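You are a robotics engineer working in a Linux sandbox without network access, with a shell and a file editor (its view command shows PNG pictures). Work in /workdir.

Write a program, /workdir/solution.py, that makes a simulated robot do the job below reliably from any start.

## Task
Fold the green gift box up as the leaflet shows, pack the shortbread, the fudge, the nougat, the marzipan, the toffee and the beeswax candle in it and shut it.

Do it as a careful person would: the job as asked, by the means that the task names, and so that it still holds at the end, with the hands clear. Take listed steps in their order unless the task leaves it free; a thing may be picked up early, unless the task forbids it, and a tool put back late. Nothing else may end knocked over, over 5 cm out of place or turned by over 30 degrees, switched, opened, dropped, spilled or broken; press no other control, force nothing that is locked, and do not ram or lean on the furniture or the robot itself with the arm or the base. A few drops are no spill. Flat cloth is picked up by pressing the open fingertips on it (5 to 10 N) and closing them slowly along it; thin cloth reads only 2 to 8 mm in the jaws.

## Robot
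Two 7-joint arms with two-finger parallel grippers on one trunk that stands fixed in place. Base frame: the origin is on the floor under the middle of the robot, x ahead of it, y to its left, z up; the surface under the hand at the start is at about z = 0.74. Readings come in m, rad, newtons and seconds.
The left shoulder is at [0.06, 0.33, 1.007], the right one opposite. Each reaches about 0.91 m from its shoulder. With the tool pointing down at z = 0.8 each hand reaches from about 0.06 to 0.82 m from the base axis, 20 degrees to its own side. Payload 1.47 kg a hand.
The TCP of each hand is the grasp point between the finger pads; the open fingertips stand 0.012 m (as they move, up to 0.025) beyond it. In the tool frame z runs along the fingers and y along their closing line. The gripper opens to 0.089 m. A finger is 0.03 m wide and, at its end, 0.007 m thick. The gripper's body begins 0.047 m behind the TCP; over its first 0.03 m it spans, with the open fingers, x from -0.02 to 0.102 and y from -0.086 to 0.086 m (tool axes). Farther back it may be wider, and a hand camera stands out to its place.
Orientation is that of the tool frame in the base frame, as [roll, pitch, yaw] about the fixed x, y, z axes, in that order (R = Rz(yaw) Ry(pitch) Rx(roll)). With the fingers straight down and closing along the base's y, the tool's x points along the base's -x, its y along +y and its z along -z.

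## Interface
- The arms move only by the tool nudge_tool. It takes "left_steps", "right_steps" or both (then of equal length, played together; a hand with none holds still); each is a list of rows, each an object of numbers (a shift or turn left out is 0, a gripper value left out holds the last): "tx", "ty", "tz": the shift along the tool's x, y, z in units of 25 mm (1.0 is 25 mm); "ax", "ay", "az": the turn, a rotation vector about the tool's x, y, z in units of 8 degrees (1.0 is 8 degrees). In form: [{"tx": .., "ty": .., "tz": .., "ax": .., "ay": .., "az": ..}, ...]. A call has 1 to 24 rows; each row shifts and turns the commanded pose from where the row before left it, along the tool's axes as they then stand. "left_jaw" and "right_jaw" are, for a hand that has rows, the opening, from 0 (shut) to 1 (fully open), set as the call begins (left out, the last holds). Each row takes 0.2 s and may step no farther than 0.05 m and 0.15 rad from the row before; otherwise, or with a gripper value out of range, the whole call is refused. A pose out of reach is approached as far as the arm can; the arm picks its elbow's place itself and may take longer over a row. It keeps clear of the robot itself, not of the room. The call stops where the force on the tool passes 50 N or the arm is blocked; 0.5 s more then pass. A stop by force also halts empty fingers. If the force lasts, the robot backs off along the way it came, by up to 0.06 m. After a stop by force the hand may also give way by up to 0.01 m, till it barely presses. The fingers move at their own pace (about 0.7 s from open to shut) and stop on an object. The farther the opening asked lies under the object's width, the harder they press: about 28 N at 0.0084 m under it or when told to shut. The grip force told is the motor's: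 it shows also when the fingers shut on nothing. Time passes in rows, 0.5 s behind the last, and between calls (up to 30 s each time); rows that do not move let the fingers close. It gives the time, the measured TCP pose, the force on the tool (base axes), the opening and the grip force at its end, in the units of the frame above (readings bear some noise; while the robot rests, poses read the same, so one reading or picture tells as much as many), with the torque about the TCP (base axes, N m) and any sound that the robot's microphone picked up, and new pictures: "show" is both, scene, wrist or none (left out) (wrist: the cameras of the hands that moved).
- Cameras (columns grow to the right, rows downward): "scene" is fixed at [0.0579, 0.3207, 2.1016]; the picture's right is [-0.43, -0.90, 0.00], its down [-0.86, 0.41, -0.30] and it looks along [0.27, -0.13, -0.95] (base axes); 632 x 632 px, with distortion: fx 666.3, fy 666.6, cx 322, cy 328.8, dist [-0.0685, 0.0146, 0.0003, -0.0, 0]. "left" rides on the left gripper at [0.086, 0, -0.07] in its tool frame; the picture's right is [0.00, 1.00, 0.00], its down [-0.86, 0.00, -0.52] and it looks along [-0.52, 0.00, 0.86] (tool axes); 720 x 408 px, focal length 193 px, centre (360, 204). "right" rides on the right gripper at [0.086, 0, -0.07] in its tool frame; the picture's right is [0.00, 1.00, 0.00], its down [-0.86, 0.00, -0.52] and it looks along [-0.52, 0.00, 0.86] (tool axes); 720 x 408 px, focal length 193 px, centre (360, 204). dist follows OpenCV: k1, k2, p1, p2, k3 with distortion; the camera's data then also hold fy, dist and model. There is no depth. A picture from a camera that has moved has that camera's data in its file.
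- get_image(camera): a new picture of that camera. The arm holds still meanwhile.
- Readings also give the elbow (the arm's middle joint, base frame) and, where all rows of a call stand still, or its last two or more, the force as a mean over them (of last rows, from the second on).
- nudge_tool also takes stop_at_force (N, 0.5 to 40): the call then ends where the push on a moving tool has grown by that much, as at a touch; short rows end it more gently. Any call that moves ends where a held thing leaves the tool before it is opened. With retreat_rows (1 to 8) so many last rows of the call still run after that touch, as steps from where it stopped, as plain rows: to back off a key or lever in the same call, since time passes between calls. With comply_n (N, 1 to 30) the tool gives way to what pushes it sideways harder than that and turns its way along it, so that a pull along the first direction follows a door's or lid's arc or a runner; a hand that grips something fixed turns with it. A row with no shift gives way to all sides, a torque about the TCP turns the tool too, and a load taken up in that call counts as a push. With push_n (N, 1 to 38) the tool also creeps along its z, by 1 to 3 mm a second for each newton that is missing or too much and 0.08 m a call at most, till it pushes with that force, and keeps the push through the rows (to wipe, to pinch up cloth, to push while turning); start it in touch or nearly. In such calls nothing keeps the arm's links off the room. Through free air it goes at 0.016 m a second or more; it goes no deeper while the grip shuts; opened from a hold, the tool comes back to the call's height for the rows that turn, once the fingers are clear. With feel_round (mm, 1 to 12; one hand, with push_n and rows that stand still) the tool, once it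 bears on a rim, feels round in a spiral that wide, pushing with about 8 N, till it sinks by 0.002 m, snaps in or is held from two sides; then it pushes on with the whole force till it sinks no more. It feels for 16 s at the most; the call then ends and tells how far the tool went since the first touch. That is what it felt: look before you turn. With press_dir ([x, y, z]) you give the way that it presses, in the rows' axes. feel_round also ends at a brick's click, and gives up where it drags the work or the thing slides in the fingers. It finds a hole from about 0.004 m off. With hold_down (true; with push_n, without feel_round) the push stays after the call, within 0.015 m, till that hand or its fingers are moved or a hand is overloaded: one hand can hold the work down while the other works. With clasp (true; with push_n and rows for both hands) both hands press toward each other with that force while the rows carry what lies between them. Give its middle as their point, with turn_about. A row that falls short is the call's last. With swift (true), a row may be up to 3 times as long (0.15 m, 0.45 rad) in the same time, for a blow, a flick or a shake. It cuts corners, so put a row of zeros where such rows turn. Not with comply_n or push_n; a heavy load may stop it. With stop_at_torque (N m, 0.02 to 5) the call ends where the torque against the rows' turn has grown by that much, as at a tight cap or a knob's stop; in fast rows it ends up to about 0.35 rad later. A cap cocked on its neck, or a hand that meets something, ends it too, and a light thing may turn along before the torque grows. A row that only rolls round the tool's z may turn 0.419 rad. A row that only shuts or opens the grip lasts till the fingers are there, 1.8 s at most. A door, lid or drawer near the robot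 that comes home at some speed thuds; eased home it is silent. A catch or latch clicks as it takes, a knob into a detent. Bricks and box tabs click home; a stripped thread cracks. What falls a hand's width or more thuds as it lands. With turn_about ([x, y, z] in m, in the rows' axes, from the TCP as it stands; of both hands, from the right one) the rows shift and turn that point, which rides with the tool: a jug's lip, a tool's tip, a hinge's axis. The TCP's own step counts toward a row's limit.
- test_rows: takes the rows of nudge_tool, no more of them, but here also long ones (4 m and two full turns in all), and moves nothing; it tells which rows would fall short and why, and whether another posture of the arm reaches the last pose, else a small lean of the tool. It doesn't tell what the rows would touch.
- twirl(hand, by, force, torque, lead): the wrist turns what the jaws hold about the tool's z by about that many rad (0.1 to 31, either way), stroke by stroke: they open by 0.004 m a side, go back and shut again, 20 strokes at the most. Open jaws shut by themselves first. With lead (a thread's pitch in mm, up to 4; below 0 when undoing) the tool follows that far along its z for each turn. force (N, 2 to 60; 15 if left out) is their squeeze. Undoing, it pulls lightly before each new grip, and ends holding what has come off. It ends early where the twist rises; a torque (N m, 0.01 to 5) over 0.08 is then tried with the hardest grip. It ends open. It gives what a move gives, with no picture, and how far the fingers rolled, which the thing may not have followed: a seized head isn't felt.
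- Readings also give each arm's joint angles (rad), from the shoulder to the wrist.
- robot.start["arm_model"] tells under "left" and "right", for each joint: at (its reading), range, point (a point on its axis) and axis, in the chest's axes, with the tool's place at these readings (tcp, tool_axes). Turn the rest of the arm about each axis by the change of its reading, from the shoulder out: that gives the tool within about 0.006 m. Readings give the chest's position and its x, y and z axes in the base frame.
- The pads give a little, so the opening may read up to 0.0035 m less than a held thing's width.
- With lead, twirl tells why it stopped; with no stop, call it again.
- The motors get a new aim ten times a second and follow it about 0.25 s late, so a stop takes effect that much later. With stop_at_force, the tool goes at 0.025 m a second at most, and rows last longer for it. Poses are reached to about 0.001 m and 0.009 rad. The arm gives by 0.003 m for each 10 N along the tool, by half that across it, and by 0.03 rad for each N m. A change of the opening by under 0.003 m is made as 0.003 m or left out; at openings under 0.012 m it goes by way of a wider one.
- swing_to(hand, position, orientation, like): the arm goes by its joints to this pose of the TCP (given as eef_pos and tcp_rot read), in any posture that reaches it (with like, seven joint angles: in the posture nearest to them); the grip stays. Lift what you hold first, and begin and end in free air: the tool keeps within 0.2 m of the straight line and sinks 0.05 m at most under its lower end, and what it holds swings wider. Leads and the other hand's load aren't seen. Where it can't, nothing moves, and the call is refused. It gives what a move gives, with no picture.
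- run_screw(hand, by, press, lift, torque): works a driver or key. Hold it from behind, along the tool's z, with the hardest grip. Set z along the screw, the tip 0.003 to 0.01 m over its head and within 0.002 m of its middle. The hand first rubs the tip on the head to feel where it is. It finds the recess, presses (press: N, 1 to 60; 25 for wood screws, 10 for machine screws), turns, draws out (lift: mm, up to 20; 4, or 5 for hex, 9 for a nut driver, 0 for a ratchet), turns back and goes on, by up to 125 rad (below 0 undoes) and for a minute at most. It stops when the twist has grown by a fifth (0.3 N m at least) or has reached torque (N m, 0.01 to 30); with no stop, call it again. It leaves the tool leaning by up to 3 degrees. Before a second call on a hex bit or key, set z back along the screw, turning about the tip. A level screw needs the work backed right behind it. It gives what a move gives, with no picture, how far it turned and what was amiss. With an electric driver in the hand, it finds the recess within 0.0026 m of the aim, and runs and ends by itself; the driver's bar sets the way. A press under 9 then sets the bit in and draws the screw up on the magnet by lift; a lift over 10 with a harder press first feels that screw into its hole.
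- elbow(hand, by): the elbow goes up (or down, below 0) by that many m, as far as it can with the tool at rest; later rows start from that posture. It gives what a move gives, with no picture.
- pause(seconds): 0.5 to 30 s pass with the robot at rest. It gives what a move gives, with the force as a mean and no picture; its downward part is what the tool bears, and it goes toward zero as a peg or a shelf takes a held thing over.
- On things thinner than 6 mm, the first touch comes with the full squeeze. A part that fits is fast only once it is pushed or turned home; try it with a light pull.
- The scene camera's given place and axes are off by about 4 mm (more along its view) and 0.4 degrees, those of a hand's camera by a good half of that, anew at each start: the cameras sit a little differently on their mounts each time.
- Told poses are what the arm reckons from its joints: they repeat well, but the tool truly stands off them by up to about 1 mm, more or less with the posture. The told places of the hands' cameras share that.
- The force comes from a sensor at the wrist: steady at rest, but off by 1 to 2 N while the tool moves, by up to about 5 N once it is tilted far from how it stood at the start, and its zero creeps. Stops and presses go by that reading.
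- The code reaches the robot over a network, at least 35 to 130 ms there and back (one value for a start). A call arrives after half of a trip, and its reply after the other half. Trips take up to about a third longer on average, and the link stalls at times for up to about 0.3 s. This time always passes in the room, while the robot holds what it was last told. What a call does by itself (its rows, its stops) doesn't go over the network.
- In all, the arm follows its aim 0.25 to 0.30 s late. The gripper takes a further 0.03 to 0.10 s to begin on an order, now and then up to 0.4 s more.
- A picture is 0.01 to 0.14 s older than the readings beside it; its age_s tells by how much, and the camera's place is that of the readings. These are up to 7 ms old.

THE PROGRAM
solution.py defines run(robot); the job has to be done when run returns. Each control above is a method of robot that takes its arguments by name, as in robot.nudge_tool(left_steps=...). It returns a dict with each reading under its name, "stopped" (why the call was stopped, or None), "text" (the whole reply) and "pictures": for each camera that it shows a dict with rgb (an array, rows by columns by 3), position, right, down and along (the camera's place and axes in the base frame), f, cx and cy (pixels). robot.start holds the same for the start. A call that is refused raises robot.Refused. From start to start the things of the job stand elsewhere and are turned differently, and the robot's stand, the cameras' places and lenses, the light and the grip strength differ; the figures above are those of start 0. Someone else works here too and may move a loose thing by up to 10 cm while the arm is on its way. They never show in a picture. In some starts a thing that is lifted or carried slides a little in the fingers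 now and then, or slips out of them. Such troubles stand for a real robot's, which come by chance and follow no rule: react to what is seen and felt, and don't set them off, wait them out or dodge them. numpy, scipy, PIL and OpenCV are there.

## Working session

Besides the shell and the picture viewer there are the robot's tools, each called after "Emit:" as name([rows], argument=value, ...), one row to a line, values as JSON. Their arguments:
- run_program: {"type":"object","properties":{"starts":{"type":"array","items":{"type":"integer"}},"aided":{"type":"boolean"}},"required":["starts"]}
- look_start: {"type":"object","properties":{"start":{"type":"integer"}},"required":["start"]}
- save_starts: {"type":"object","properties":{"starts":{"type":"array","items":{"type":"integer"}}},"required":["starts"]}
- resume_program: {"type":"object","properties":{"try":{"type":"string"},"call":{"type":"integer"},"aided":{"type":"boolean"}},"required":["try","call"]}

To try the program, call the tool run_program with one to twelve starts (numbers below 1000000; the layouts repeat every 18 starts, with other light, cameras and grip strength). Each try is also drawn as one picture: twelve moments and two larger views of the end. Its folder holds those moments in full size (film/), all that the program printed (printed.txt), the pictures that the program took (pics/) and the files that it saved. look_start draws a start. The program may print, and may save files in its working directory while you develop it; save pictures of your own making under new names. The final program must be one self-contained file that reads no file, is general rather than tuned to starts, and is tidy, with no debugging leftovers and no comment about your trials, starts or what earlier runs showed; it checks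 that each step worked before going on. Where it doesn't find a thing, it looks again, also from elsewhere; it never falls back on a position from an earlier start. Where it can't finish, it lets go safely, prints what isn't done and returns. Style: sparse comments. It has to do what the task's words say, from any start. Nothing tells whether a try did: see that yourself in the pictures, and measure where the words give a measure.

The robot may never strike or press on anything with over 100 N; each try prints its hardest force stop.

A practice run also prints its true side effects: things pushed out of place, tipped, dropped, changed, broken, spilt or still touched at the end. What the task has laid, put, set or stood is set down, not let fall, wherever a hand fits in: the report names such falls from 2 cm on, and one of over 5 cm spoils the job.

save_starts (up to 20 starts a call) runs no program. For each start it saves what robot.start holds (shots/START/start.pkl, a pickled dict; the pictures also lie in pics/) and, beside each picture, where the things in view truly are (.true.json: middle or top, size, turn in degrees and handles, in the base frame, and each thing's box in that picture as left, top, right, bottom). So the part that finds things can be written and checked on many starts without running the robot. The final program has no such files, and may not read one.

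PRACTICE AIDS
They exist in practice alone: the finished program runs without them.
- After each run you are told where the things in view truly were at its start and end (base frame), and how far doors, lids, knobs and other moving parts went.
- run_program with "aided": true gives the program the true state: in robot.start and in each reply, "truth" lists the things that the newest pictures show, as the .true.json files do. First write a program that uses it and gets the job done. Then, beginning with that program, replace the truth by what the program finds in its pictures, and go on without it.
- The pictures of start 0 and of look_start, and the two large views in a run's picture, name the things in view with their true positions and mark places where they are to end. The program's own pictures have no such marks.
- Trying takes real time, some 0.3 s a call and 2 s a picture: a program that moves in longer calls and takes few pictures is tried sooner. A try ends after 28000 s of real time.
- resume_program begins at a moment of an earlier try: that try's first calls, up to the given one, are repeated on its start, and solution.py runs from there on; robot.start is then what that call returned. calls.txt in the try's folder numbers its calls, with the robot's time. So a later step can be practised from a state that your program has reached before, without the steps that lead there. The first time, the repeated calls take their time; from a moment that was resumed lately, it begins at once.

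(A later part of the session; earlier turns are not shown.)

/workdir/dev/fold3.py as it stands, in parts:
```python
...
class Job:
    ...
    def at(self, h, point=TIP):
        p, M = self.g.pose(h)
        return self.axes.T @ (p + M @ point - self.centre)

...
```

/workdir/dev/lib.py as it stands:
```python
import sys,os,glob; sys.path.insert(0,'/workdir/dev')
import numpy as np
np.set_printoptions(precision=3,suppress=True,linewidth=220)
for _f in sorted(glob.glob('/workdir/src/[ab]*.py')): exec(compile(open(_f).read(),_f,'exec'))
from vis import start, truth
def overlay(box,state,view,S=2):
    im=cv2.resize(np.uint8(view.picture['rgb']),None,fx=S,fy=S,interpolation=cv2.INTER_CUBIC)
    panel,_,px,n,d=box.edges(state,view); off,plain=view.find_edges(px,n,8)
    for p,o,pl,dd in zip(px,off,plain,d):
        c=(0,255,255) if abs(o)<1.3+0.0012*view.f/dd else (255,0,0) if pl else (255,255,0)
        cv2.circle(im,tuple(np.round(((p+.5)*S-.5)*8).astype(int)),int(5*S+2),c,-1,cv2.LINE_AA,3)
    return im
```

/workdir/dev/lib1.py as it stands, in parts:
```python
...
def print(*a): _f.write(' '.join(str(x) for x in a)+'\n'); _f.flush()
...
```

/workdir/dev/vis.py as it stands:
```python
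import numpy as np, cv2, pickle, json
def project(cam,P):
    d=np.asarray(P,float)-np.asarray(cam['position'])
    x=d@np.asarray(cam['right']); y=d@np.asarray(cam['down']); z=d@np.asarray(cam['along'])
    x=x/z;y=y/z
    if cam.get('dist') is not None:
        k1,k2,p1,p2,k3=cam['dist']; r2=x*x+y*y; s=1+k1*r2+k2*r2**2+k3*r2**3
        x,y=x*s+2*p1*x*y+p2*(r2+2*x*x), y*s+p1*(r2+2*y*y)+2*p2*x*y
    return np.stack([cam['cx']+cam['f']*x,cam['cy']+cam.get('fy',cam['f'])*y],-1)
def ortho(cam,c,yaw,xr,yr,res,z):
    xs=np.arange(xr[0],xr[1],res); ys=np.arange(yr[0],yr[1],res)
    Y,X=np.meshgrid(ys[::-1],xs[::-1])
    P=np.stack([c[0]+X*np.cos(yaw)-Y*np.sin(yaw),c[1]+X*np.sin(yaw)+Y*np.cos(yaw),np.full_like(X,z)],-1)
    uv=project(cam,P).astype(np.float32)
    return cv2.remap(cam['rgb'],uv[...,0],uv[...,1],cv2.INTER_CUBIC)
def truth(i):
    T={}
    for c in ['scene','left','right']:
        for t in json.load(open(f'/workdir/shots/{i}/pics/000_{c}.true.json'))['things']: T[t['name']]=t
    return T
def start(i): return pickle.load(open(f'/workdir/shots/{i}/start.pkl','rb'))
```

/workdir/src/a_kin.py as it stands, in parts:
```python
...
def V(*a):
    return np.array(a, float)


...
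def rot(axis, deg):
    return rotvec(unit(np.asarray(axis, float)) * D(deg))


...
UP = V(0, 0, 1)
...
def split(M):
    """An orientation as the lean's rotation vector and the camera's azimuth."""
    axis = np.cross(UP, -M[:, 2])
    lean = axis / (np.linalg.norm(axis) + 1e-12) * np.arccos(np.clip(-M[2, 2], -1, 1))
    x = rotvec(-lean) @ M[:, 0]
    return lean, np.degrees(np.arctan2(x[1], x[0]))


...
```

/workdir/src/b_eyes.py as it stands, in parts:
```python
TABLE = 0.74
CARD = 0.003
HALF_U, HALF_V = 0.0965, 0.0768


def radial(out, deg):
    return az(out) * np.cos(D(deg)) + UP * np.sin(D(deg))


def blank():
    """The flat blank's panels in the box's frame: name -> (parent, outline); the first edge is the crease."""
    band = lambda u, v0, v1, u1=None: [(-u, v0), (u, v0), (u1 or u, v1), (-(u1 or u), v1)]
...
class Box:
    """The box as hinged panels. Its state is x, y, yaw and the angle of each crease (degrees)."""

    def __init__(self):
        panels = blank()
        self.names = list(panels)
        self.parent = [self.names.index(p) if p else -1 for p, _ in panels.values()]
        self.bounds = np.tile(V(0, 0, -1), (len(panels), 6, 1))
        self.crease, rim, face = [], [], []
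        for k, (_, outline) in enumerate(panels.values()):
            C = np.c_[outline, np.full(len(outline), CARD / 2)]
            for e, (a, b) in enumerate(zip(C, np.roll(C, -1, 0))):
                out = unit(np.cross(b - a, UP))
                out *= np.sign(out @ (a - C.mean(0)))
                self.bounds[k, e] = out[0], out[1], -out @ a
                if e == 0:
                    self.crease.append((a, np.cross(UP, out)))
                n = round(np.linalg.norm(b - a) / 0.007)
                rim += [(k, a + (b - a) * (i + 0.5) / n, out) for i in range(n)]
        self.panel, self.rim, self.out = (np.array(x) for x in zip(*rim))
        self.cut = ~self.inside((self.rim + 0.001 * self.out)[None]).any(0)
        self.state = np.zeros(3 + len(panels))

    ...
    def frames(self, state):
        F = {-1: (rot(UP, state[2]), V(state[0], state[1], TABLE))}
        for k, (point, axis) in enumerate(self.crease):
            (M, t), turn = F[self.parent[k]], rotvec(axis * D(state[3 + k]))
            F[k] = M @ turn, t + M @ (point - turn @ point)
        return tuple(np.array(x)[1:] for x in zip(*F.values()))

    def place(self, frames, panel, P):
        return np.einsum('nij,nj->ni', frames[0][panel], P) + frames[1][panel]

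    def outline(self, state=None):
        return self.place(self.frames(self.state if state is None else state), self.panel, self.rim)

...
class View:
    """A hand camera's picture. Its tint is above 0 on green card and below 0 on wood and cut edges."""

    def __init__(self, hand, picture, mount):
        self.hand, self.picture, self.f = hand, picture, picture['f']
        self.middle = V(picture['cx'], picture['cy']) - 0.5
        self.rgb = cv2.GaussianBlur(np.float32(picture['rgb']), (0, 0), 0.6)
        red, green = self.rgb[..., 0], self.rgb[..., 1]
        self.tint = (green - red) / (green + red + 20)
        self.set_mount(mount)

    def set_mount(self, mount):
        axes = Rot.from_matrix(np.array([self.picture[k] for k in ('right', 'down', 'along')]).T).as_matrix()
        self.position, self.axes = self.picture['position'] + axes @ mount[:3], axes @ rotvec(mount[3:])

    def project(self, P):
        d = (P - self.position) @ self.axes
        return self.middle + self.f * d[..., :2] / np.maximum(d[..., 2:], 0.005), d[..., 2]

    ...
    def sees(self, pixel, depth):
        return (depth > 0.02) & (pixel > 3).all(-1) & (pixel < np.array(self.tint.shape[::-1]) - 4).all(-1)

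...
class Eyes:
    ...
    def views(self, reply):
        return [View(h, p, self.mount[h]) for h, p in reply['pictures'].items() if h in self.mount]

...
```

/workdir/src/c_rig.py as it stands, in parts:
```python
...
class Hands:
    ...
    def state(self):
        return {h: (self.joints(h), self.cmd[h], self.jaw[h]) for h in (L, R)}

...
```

View /workdir/pics/m.png

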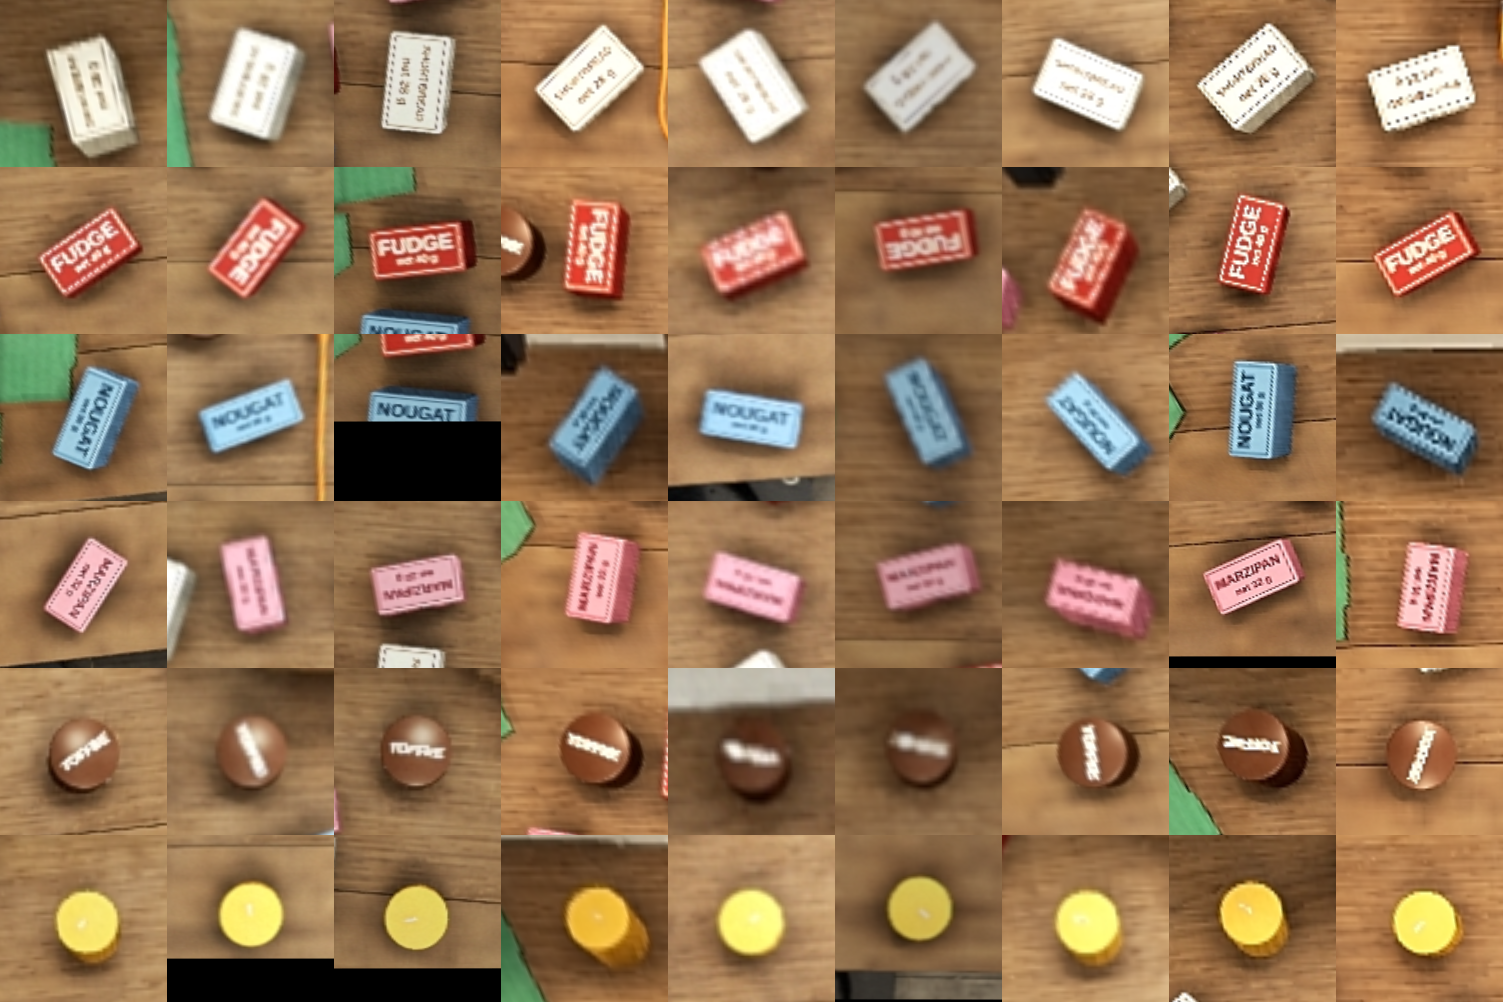

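```bash
cd /workdir && cat > /tmp/a.py <<'E'
import sys; sys.path.insert(0,'dev')
from lib import *
N=('shortbread','fudge','nougat','marzipan','toffee','beeswax candle')
S={n:[] for n in N+('wood',)}; tiles=[]
for i in range(18):
    s=start(i); T=truth(i); e=Eyes()
    for w in e.views(s):
        b=T['green gift box']; e.box.state[:3]=*b['centre'][:2],b['yaw']
        g=np.median(w.rgb[w.tint>0.15],0); gain=V(88,156,100)/g; gain/=gain[1]
        hsv=cv2.cvtColor(np.float32(w.rgb*gain/255),cv2.COLOR_RGB2HSV); hsv[...,0]=(hsv[...,0]+90)%360-90; hsv[...,2]*=156/g[1]
        for n in N:
            t=T[n]; p=np.random.uniform(-.42,.42,(1,300,3))*V(*t['size'][:2],0)*(0.8 if n in N[4:] else 1)@rot(UP,t['yaw']).T+V(*t['centre'][:2],.76)
            c=w.at(hsv,p)[0]
            if (c[:,2]>0.15).all(): S[n].append(np.percentile(c,(15,50,85),axis=0).T.ravel())
        p=np.random.uniform(-.05,.05,(1,300,3))*V(1,1,0)+V(*T['toffee']['centre'][:2],.76); c=w.at(hsv,p)[0]
        if (c[:,2]>0.1).mean()>.9: S['wood'].append(np.percentile(c,(30,50,70),axis=0).T.ravel())
        y,x=np.meshgrid(np.arange(0.05,-0.05,-0.0008),np.arange(0.05,-0.05,-0.0008))
        P=np.stack([x,y,0*x],-1)+V(*T['toffee']['centre'][:2],.759); o=w.at(hsv,P)
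        tiles.append(np.vstack([w.at(w.picture['rgb'],P),cv2.applyColorMap(np.uint8(np.clip((o[...,0]-14)*12,0,255)),cv2.COLORMAP_JET)[...,::-1]]))
for n in S:
    print(n,len(S[n])); print(np.percentile(S[n],(3,50,97),axis=0).round(2))
cv2.imwrite('pics/m.png',np.vstack([np.hstack(tiles[k:k+12]) for k in range(0,36,12)])[...,::-1])
E
python /tmp/a.py
```

```text
shortbread 35
[[ 38.04  43.72  46.14   0.03   0.04   0.07   0.76   0.85   0.88]
 [ 59.87  86.77  97.14   0.06   0.08   0.11   0.84   0.95   0.98]
 [126.63 150.4  180.7    0.09   0.1    0.16   0.99   1.03   1.07]]
fudge 33
[[ 5.75  8.84 16.03  0.12  0.34  0.51  0.66  0.75  0.78]
 [ 8.3  13.38 23.68  0.24  0.44  0.62  0.77  0.83  0.9 ]
 [13.07 20.64 43.58  0.29  0.52  0.76  0.83  0.91  1.05]]
nougat 34
[[128.57 186.54 189.52   0.15   0.21   0.25   0.5    0.65   0.76]
 [193.49 195.74 197.79   0.24   0.29   0.34   0.64   0.8    0.89]
 [199.85 201.08 202.07   0.35   0.41   0.49   0.76   0.88   0.97]]
marzipan 35
[[-14.39 -10.46  -5.87   0.11   0.16   0.22   0.64   0.76   0.79]
 [ -5.27  -4.71   1.46   0.19   0.22   0.3    0.76   0.89   0.94]
 [  1.09   3.69  24.99   0.26   0.29   0.41   0.83   1.     1.04]]
toffee 35
[[21.71 22.82 30.41  0.1   0.38  0.53  0.3   0.39  0.68]
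 [22.72 25.63 44.21  0.16  0.49  0.63  0.46  0.56  0.8 ]
 [27.07 31.7  79.14  0.22  0.62  0.72  0.56  0.67  0.94]]
beeswax candle 33
[[45.58 47.26 47.59  0.44  0.46  0.48  0.77  0.82  0.84]
 [50.64 52.62 54.38  0.55  0.58  0.61  0.92  0.94  0.95]
 [64.9  66.36 67.46  0.68  0.72  0.73  1.03  1.03  1.04]]
wood 35
[[28.28 29.72 30.35  0.43  0.46  0.48  0.35  0.4   0.46]
 [30.46 31.72 32.87  0.49  0.52  0.55  0.45  0.52  0.61]
 [35.14 37.13 38.35  0.54  0.58  0.62  0.59  0.66  0.7 ]]
```

View /workdir/pics/m.png

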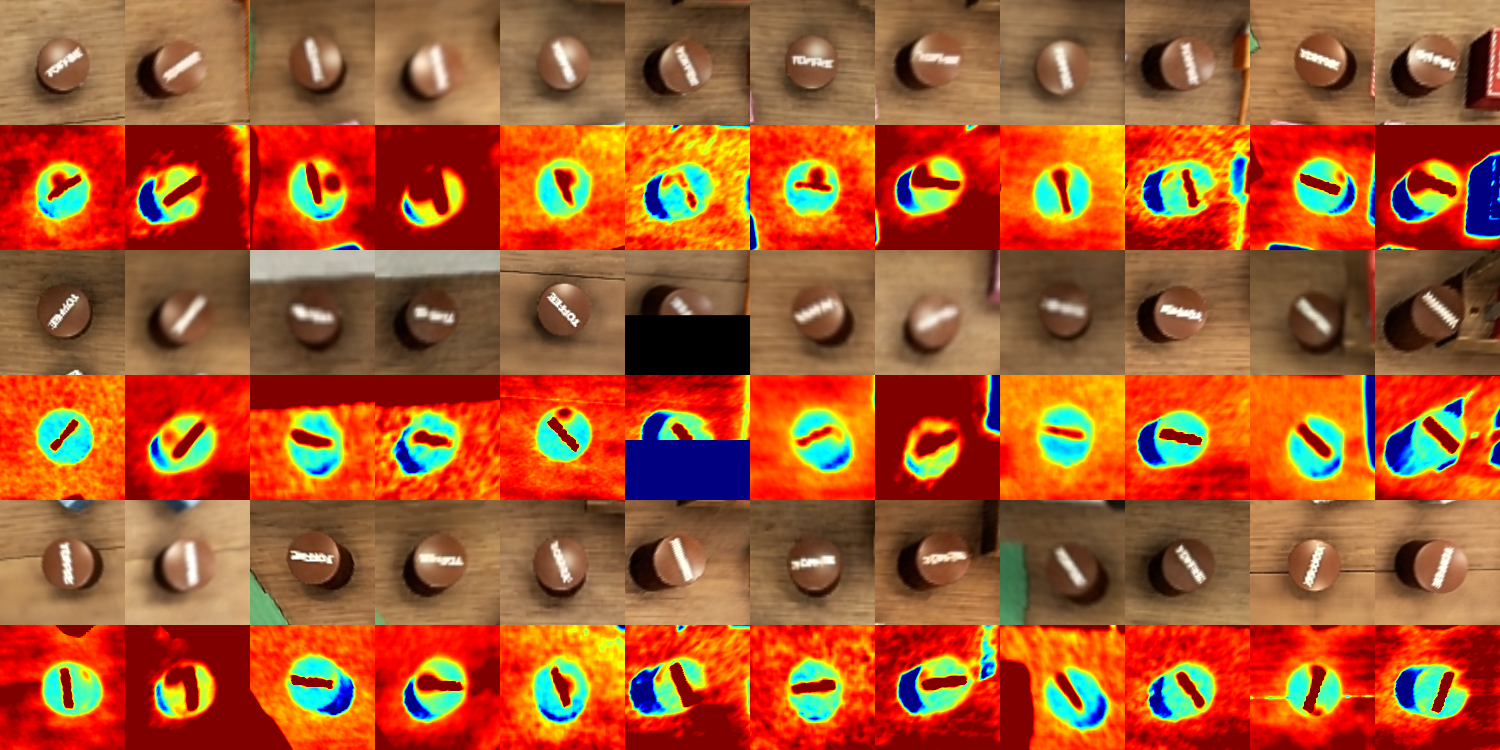

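```bash
cd /workdir && cat >> src/b_eyes.py <<'E'

    def back_line(self, views):
        """Points on the line where the free table ends behind the box."""
        x0, y0 = self.box.state[:2]
        xs, ys = x0 + np.arange(0, 0.4, 0.004), y0 + np.arange(-0.2, 0.3, 0.004)
        P = np.stack(np.meshgrid(xs, ys, TABLE), -1)[:, :, 0]
        free = np.uint8(np.any([v.at(np.float32(v.wood), P) > 0.5 for v in views], 0))
        corners = np.int32((self.box.outline()[:, :2] - (xs[0], ys[0])) / 0.004)
        cv2.fillConvexPoly(free, cv2.convexHull(corners), 1)
        free[:, :20] = 1
        free = cv2.morphologyEx(cv2.morphologyEx(free, cv2.MORPH_CLOSE, np.ones((3, 3))), cv2.MORPH_OPEN, np.ones((17, 1)))
        labels = cv2.connectedComponents(free, connectivity=4)[1]
        ends = np.where(labels == labels[0, 0], xs, 0).max(1)
        return np.c_[ends, ys][::3]

    def find(self, name, views, near, span, foot=TABLE):
        """Where a thing stands within span of a place: how sure that is (up to 1), its middle and its yaw."""
        length, width, height = THINGS[name][0]
        cell = 0.001 if span < 0.06 else 0.003
        ticks = np.arange(-round((span + 0.042) / cell), round((span + 0.042) / cell) + 1) * cell
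        P = np.stack(np.meshgrid(near[0] + ticks, near[1] + ticks, foot), -1)[:, :, 0]
        # What has the thing's colour both at its foot and at its top is its footprint.
        proof = [np.minimum(v.at(e, P), v.at(e, P + height * UP)) for v in views for e in [v.likeness(name)]]
        seen = sum(v.sees(*v.project(P + height * UP)) for v in views)
        proof = np.float32(sum(proof) / np.maximum(seen, 1))
        n = round(0.042 / cell)
        grid, best = P[:2 * n + 1, :2 * n + 1] - P[n, n], (-1, None, None)
        for yaw in np.arange(0, 180, 2000 * cell) if length > width else [0]:
            q = np.abs(grid @ rot(UP, yaw))
            out = np.maximum(q[..., 0] - length / 2, q[..., 1] - width / 2) if length > width else np.linalg.norm(q, axis=-1) - width / 2
            inner = np.clip(0.5 - out / cell, 0, 1)
            ring = np.clip(0.5 - (out - 0.006) / cell, 0, 1) - inner
            _, score, _, (j, i) = cv2.minMaxLoc(cv2.matchTemplate(proof, np.float32(inner / inner.sum() - ring / ring.sum()) / 2, cv2.TM_CCORR))
            if score > best[0]:
                best = score, P[i + n, j + n], yaw
        return best if span < 0.06 else self.find(name, views, best[1], 0.008, foot)
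E
python - <<'E'
s=open('/workdir/src/b_eyes.py').read()
s=s.replace('''HALF_U, HALF_V = 0.0965, 0.0768
''','''HALF_U, HALF_V = 0.0965, 0.0768
# Size, range of hue, range of saturation, least brightness.
THINGS = {'shortbread': ((0.058, 0.036, 0.02), (-90, 270), (0, 0.24), 0.42),
          'fudge': ((0.056, 0.03, 0.02), (-4, 16), (0.45, 1), 0.25),
          'nougat': ((0.058, 0.026, 0.02), (175, 230), (0.15, 0.8), 0.25),
          'marzipan': ((0.052, 0.028, 0.019), (-35, 4), (0.14, 0.56), 0.35),
          'toffee': ((0.043, 0.043, 0.019), (9, 26.5), (0.25, 0.9), 0.08),
          'beeswax candle': ((0.038, 0.038, 0.021), (39, 70), (0.4, 1), 0.45)}
''')
s=s.replace('''        self.set_mount(mount)

''','''        hue, self.saturation, self.value = cv2.split(cv2.cvtColor(self.rgb / 255, cv2.COLOR_RGB2HSV))
        self.hue = (hue + 90) % 360 - 90
        brown = (np.abs(hue - 30) < 12) & (np.abs(self.saturation - 0.52) < 0.22) & (self.value > 0.15)
        self.cast = np.median(np.append(hue[brown & (self.value > 0.35)], 30)) - 30
        self.wood = brown & (np.abs(hue - self.cast - 32.5) < 6)
        self.set_mount(mount)

    def likeness(self, name):
        """1 where a thing's colour shows, -1 on the table and the card, about 0 on all else."""
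        _, (h0, h1), (s0, s1), dark = THINGS[name]
        hue = self.hue - self.cast * (self.hue > 15)
        own = (hue > h0) & (hue < h1) & (self.saturation >= s0) & (self.saturation <= s1) & (self.value > dark)
        ground = self.wood | ((np.abs(hue - 125) < 40) & (self.tint > 0.06))
        return np.float32(np.where(own, 1, np.where(ground, -1, -0.6 * (self.saturation * self.value > 0.2))))

''')
open('/workdir/src/b_eyes.py','w').write(s)
E
cat > /tmp/a.py <<'E'
import sys; sys.path.insert(0,'dev')
from lib import *
import time
ims=[]
for i in range(18):
    s=start(i); T=truth(i); e=Eyes(); W=e.views(s); b=T['green gift box']; e.box.state[:3]=*b['centre'][:2],b['yaw']; t0=time.time()
    out=[]
    for n in THINGS:
        sc,p,yaw=e.find(n,[w for w in W if w.hand==R],V(b['centre'][0],b['centre'][1]-0.33),0.27); t=T[n]
        out.append(f"{sc:.2f} {np.linalg.norm(p[:2]-t['centre'][:2])*1000:4.0f} {((yaw-t['yaw']+90)%180-90)*(t['size'][0]>.05):3.0f}|")
    print(i,*out,round(time.time()-t0,1))
    B=e.back_line(W)
    y,x=np.meshgrid(np.arange(0.65,-0.15,-0.003),np.arange(0.95,0.15,-0.003)); w=[w for w in W if w.hand==L][0]
    im=w.at(w.picture['rgb'],np.stack([x,y,0*x+.74],-1))
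    for p in B: cv2.circle(im,(int((.65-p[1])/.003),int((.95-p[0])/.003)),2,(0,255,255),-1)
    ims.append(im)
cv2.imwrite('pics/m.png',np.vstack([np.hstack(ims[k:k+6]) for k in range(0,18,6)])[...,::-1])
E
export OMP_NUM_THREADS=1; python /tmp/a.py
```

```text
0 0.81    2  -2| 0.44  272 -32| 0.83    3   0| 0.80    1   1| 0.65    1   0| 0.78    1   0| 0.4
1 0.91    4   0| 0.49  348 -65| 0.79    2  -1| 0.71    2  -2| 0.58    1  -0| 0.76    5  -0| 0.4
2 0.88    1   0| 0.42  240  42| 0.78    1   0| 0.79    1   0| 0.58    2  -0| 0.88    1  -0| 0.4
3 0.92    2   0| 0.49    1   2| 0.47    1   0| 0.78    1   2| 0.68    1  -0| 0.89    1   0| 0.4
4 0.64    4   0| 0.41  334 -46| 0.76    5   0| 0.80    4   1| 0.60    5  -0| 0.86    4  -0| 0.4
5 0.92    4   0| 0.47  180 -87| 0.69    4   3| 0.73    6   0| 0.72    6  -0| 0.39    5  -0| 0.4
6 0.92    2  -1| 0.42    3  -1| 0.89    3  -1| 0.25  167 -69| 0.77    2   0| 0.29   94   0| 0.4
7 0.88    2   1| 0.49  160 -21| 0.77    1  -1| 0.71    1   1| 0.52  228  -0| 0.82    1   0| 0.4
8 0.91    4   0| 0.56  366   2| 0.83    4   1| 0.83    3  -1| 0.73    2  -0| 0.84    3  -0| 0.4
9 0.89    4   1| 0.47  339 -49| 0.70    4   0| 0.64    5   4| 0.59    3   0| 0.53    6  -0| 0.4
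10 0.86    5   0| 0.41  308  -7| 0.71    5   0| 0.69    7   4| 0.68    6  -0| 0.87    6  -0| 0.4
11 0.89    2  -1| 0.52  230 -74| 0.82    1   1| 0.76    1   0| 0.57    3  -0| 0.60    0  -0| 0.4
12 0.89    1  -1| 0.52  157 -63| 0.78    4   0| 0.70    4   3| 0.71    2  -0| 0.72    1  -0| 0.4
13 0.81    6   1| 0.53  173 -72| 0.87    5   0| 0.82    4   0| 0.66    4  -0| 0.72    7  -0| 0.4
14 0.87    5   1| 0.50    3   0| 0.84    4   0| 0.80    3   1| 0.60    2  -0| 0.55    7   0| 0.4
15 0.91    0   1| 0.49  299  36| 0.81    1   0| 0.76    0   0| 0.62    2   0| 0.65    2   0| 0.4
16 0.87    5   0| 0.53  118 -49| 0.81    6   1| 0.76    7   0| 0.64    6  -0| 0.66    4   0| 0.4
17 0.90    1   0| 0.47  249 -31| 0.80    2   0| 0.69    3   0| 0.60    2   0| 0.83    1   0| 0.4
```

View /workdir/pics/m.png

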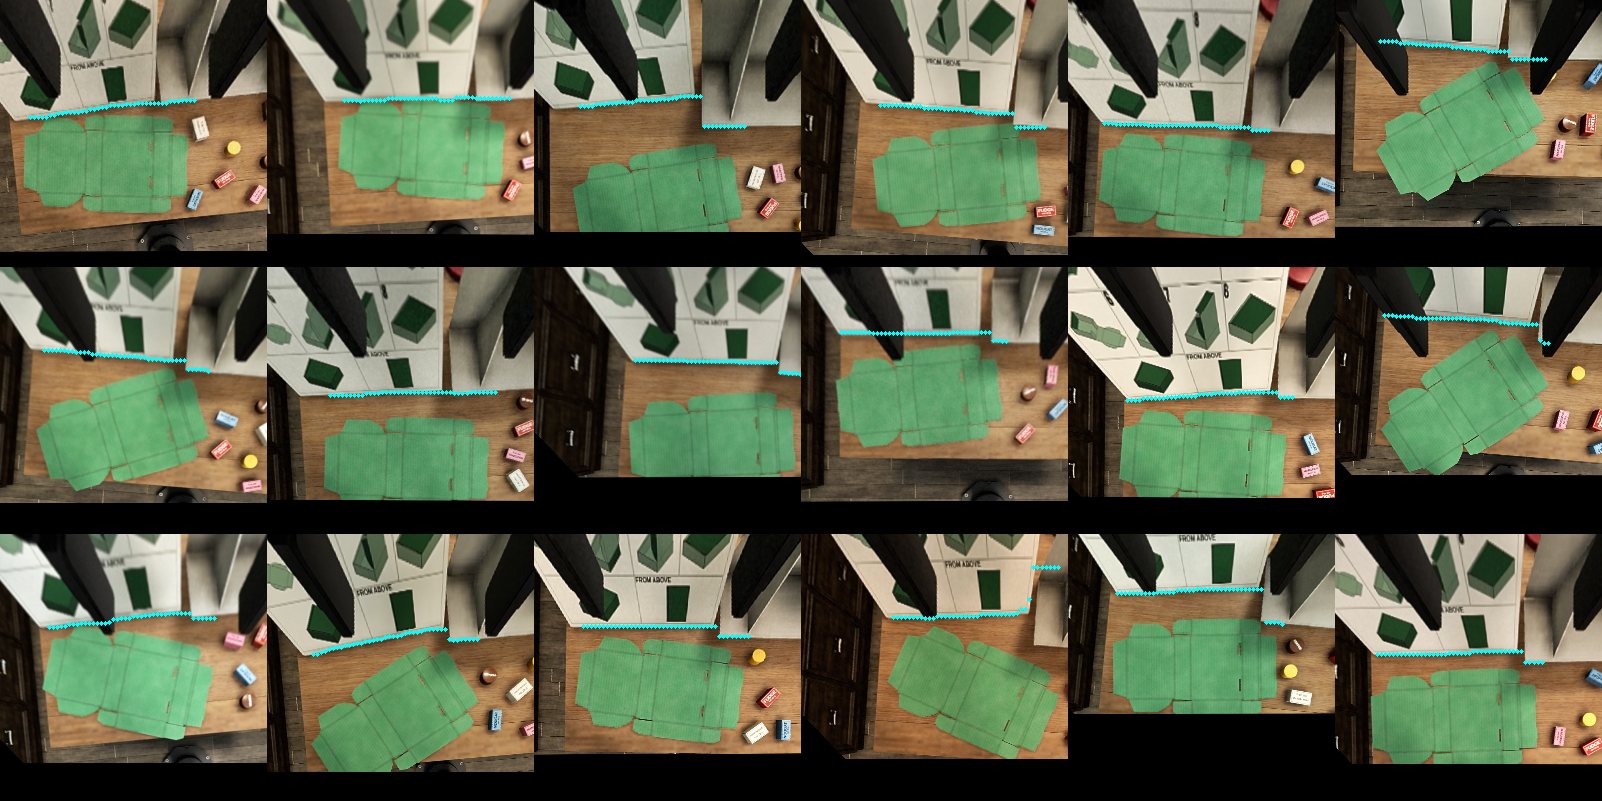

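```bash
cd /workdir && cat > /tmp/b.py <<'E'
import sys; sys.path.insert(0,'dev')
from lib import *
O=[]
for i in range(18):
    s=start(i); T=truth(i); e=Eyes(); W=e.views(s); b=T['green gift box']; e.box.state[:3]=*b['centre'][:2],b['yaw']
    B=e.back_line([w for w in W if w.hand==R])
    for w in W:
        med=lambda P,q=50:(lambda c:np.percentile(c[c[:,1]>40],q,axis=0))(w.at(w.rgb,P[None])[0])
        g=med(e.box.place(e.box.frames(e.box.state),e.box.panel,e.box.rim-0.012*e.box.out))
        le=med(np.c_[B[12:35]+(0.012,0),np.full(23,.74)])
        brown=(np.abs(w.hue - 30) < 12) & (np.abs(w.saturation - 0.52) < 0.22) & (w.value > 0.35)
        wo=np.median(w.rgb[brown],0); gr=np.median(w.rgb[370:400,250:470].reshape(-1,3),0)
        O.append(np.concatenate([np.r_[np.log(c[[0,2]]/c[1]),c[1]] for c in (g,le,wo,gr)]))
O=np.array(O); print(O.mean(0),O.std(0),O.min(0),O.max(0),sep='\n')
for a in (0,6,9):
  for k in (0,1):
    p=np.polyfit(O[:,a+k],O[:,3+k],1); print(a,k,p,np.std(np.polyval(p,O[:,a+k])-O[:,3+k]))
E
python /tmp/b.py
```

```text
[ -0.515  -0.428 157.217   0.031  -0.12  167.391   0.293  -0.412 120.919   0.01   -0.019 217.833]
[ 0.039  0.03  11.881  0.034  0.028 21.299  0.029  0.03  10.76   0.025  0.021 19.053]
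[ -0.59   -0.516 122.546  -0.011  -0.186  92.276   0.246  -0.505 104.017  -0.034  -0.065 178.   ]
[ -0.395  -0.356 189.783   0.128  -0.075 201.708   0.376  -0.33  147.731   0.078   0.034 252.634]
0 0 [0.618 0.35 ] 0.023930796117793675
0 1 [0.515 0.1  ] 0.023038030255535087
6 0 [ 0.698 -0.173] 0.027284581841713187
6 1 [0.35  0.024] 0.02564827288024293
9 0 [0.9   0.022] 0.02589988370591958
9 1 [ 0.611 -0.109] 0.024600233509401864
```

```bash
cd /workdir && python - <<'E'
s=open('/workdir/src/b_eyes.py').read()
s=s.replace("def __init__(self, hand, picture, mount):","def __init__(self, hand, picture, mount, gain):")
s=s.replace("np.float32(picture['rgb']), (0, 0)","np.float32(picture['rgb'] * gain), (0, 0)")
s=s.replace('''    def __init__(self):
        self.box = Box()
        self.mount = {L: np.zeros(6), R: np.zeros(6)}
''','''    def __init__(self, start):
        self.box, self.mount, self.gain = Box(), {}, {}
        for h in (L, R):
            # The gripper's white housing fills the bottom middle of its camera's picture.
            rgb = start['pictures'][h]['rgb']
            rows, columns = rgb.shape[:2]
            white = np.median(rgb[-rows // 11:, columns // 3:-columns // 3], (0, 1)) + 1
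            self.mount[h], self.gain[h] = np.zeros(6), np.clip(white[1] / white * (1.01, 1, 0.98), 0.88, 1.12)
''')
s=s.replace("View(h, p, self.mount[h])","View(h, p, self.mount[h], self.gain[h])")
s=s.replace("(-4, 16), (0.45, 1), 0.25)","(1, 20), (0.22, 1), 0.3)").replace("(-35, 4)","(-35, 2)").replace("(9, 26.5)","(12, 26.5)")
s=s.replace("np.abs(self.saturation - 0.52) < 0.22","np.abs(self.saturation - 0.54) < 0.2")
s=s.replace('''        proof = np.float32(sum(proof) / np.maximum(seen, 1))
''','''        lettering = cv2.getStructuringElement(cv2.MORPH_ELLIPSE, (round(0.009 / cell),) * 2)
        proof = cv2.morphologyEx(np.float32(sum(proof) / np.maximum(seen, 1)), cv2.MORPH_CLOSE, lettering)
''')
open('/workdir/src/b_eyes.py','w').write(s)
E
sed -i 's/Eyes()/Eyes(s)/' /tmp/a.py; export OMP_NUM_THREADS=1; python /tmp/a.py
```

```text
0 0.86    2  -2| 0.84    2   0| 0.79    3   0| 0.78    1   1| 0.70    1   0| 0.81    1   0| 0.3
1 0.89    4   0| 0.83    4   1| 0.79    2  -1| 0.71    1   0| 0.64    1  -0| 0.78    5  -0| 0.4
2 0.87    1   0| 0.84    2   0| 0.77    1   0| 0.79    2   0| 0.66    2  -0| 0.91    1  -0| 0.4
3 0.92    2   0| 0.79    1   2| 0.47    1   0| 0.78    1   2| 0.73    1  -0| 0.91    1   0| 0.4
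4 0.63    4   0| 0.81    4   0| 0.74    5   0| 0.80    4   1| 0.66    4  -0| 0.87    4  -0| 0.4
5 0.92    4   0| 0.80    4  -1| 0.67    4   5| 0.76    7   0| 0.80    6  -0| 0.45    7  -0| 0.4
6 0.93    2  -1| 0.72    3  -1| 0.88    3  -1| 0.25  155 -67| 0.82    2   0| 0.29  325   0| 0.3
7 0.88    2  -1| 0.70    1  -1| 0.76    1  -1| 0.70    2   1| 0.52  229  -0| 0.85    1   0| 0.3
8 0.89    4   0| 0.78    4   0| 0.81    4  -1| 0.81    3  -1| 0.82    2  -0| 0.85    3  -0| 0.4
9 0.87    4   1| 0.79    5  -1| 0.70    4   0| 0.63    5   4| 0.70    4   0| 0.50    6  -0| 0.4
10 0.82    5   0| 0.76    6  -1| 0.70    5   0| 0.68    6   4| 0.74    6  -0| 0.88    6  -0| 0.4
11 0.89    2  -1| 0.85    2   0| 0.82    1   1| 0.77    1   0| 0.70    2  -0| 0.63    0  -0| 0.4
12 0.88    1  -1| 0.80    3  -1| 0.78    4   0| 0.67    3   7| 0.85    2  -0| 0.77    1  -0| 0.4
13 0.83    5  -1| 0.85    4   0| 0.86    5   0| 0.79    4   2| 0.78    4  -0| 0.73    7  -0| 0.4
14 0.92    5   1| 0.79    3   0| 0.83    4   0| 0.76    4   1| 0.64    2  -0| 0.56    6   0| 0.4
15 0.91    0   1| 0.84    0   0| 0.79    0   0| 0.69    1   0| 0.72    2   0| 0.64    2   0| 0.4
16 0.86    6   0| 0.71    5   1| 0.80    6   1| 0.74    6  -2| 0.70    6  -0| 0.67    4   0| 0.4
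17 0.91    2   0| 0.76    4   1| 0.80    3   2| 0.73    4   0| 0.65    1   0| 0.86    1   0| 0.4
```

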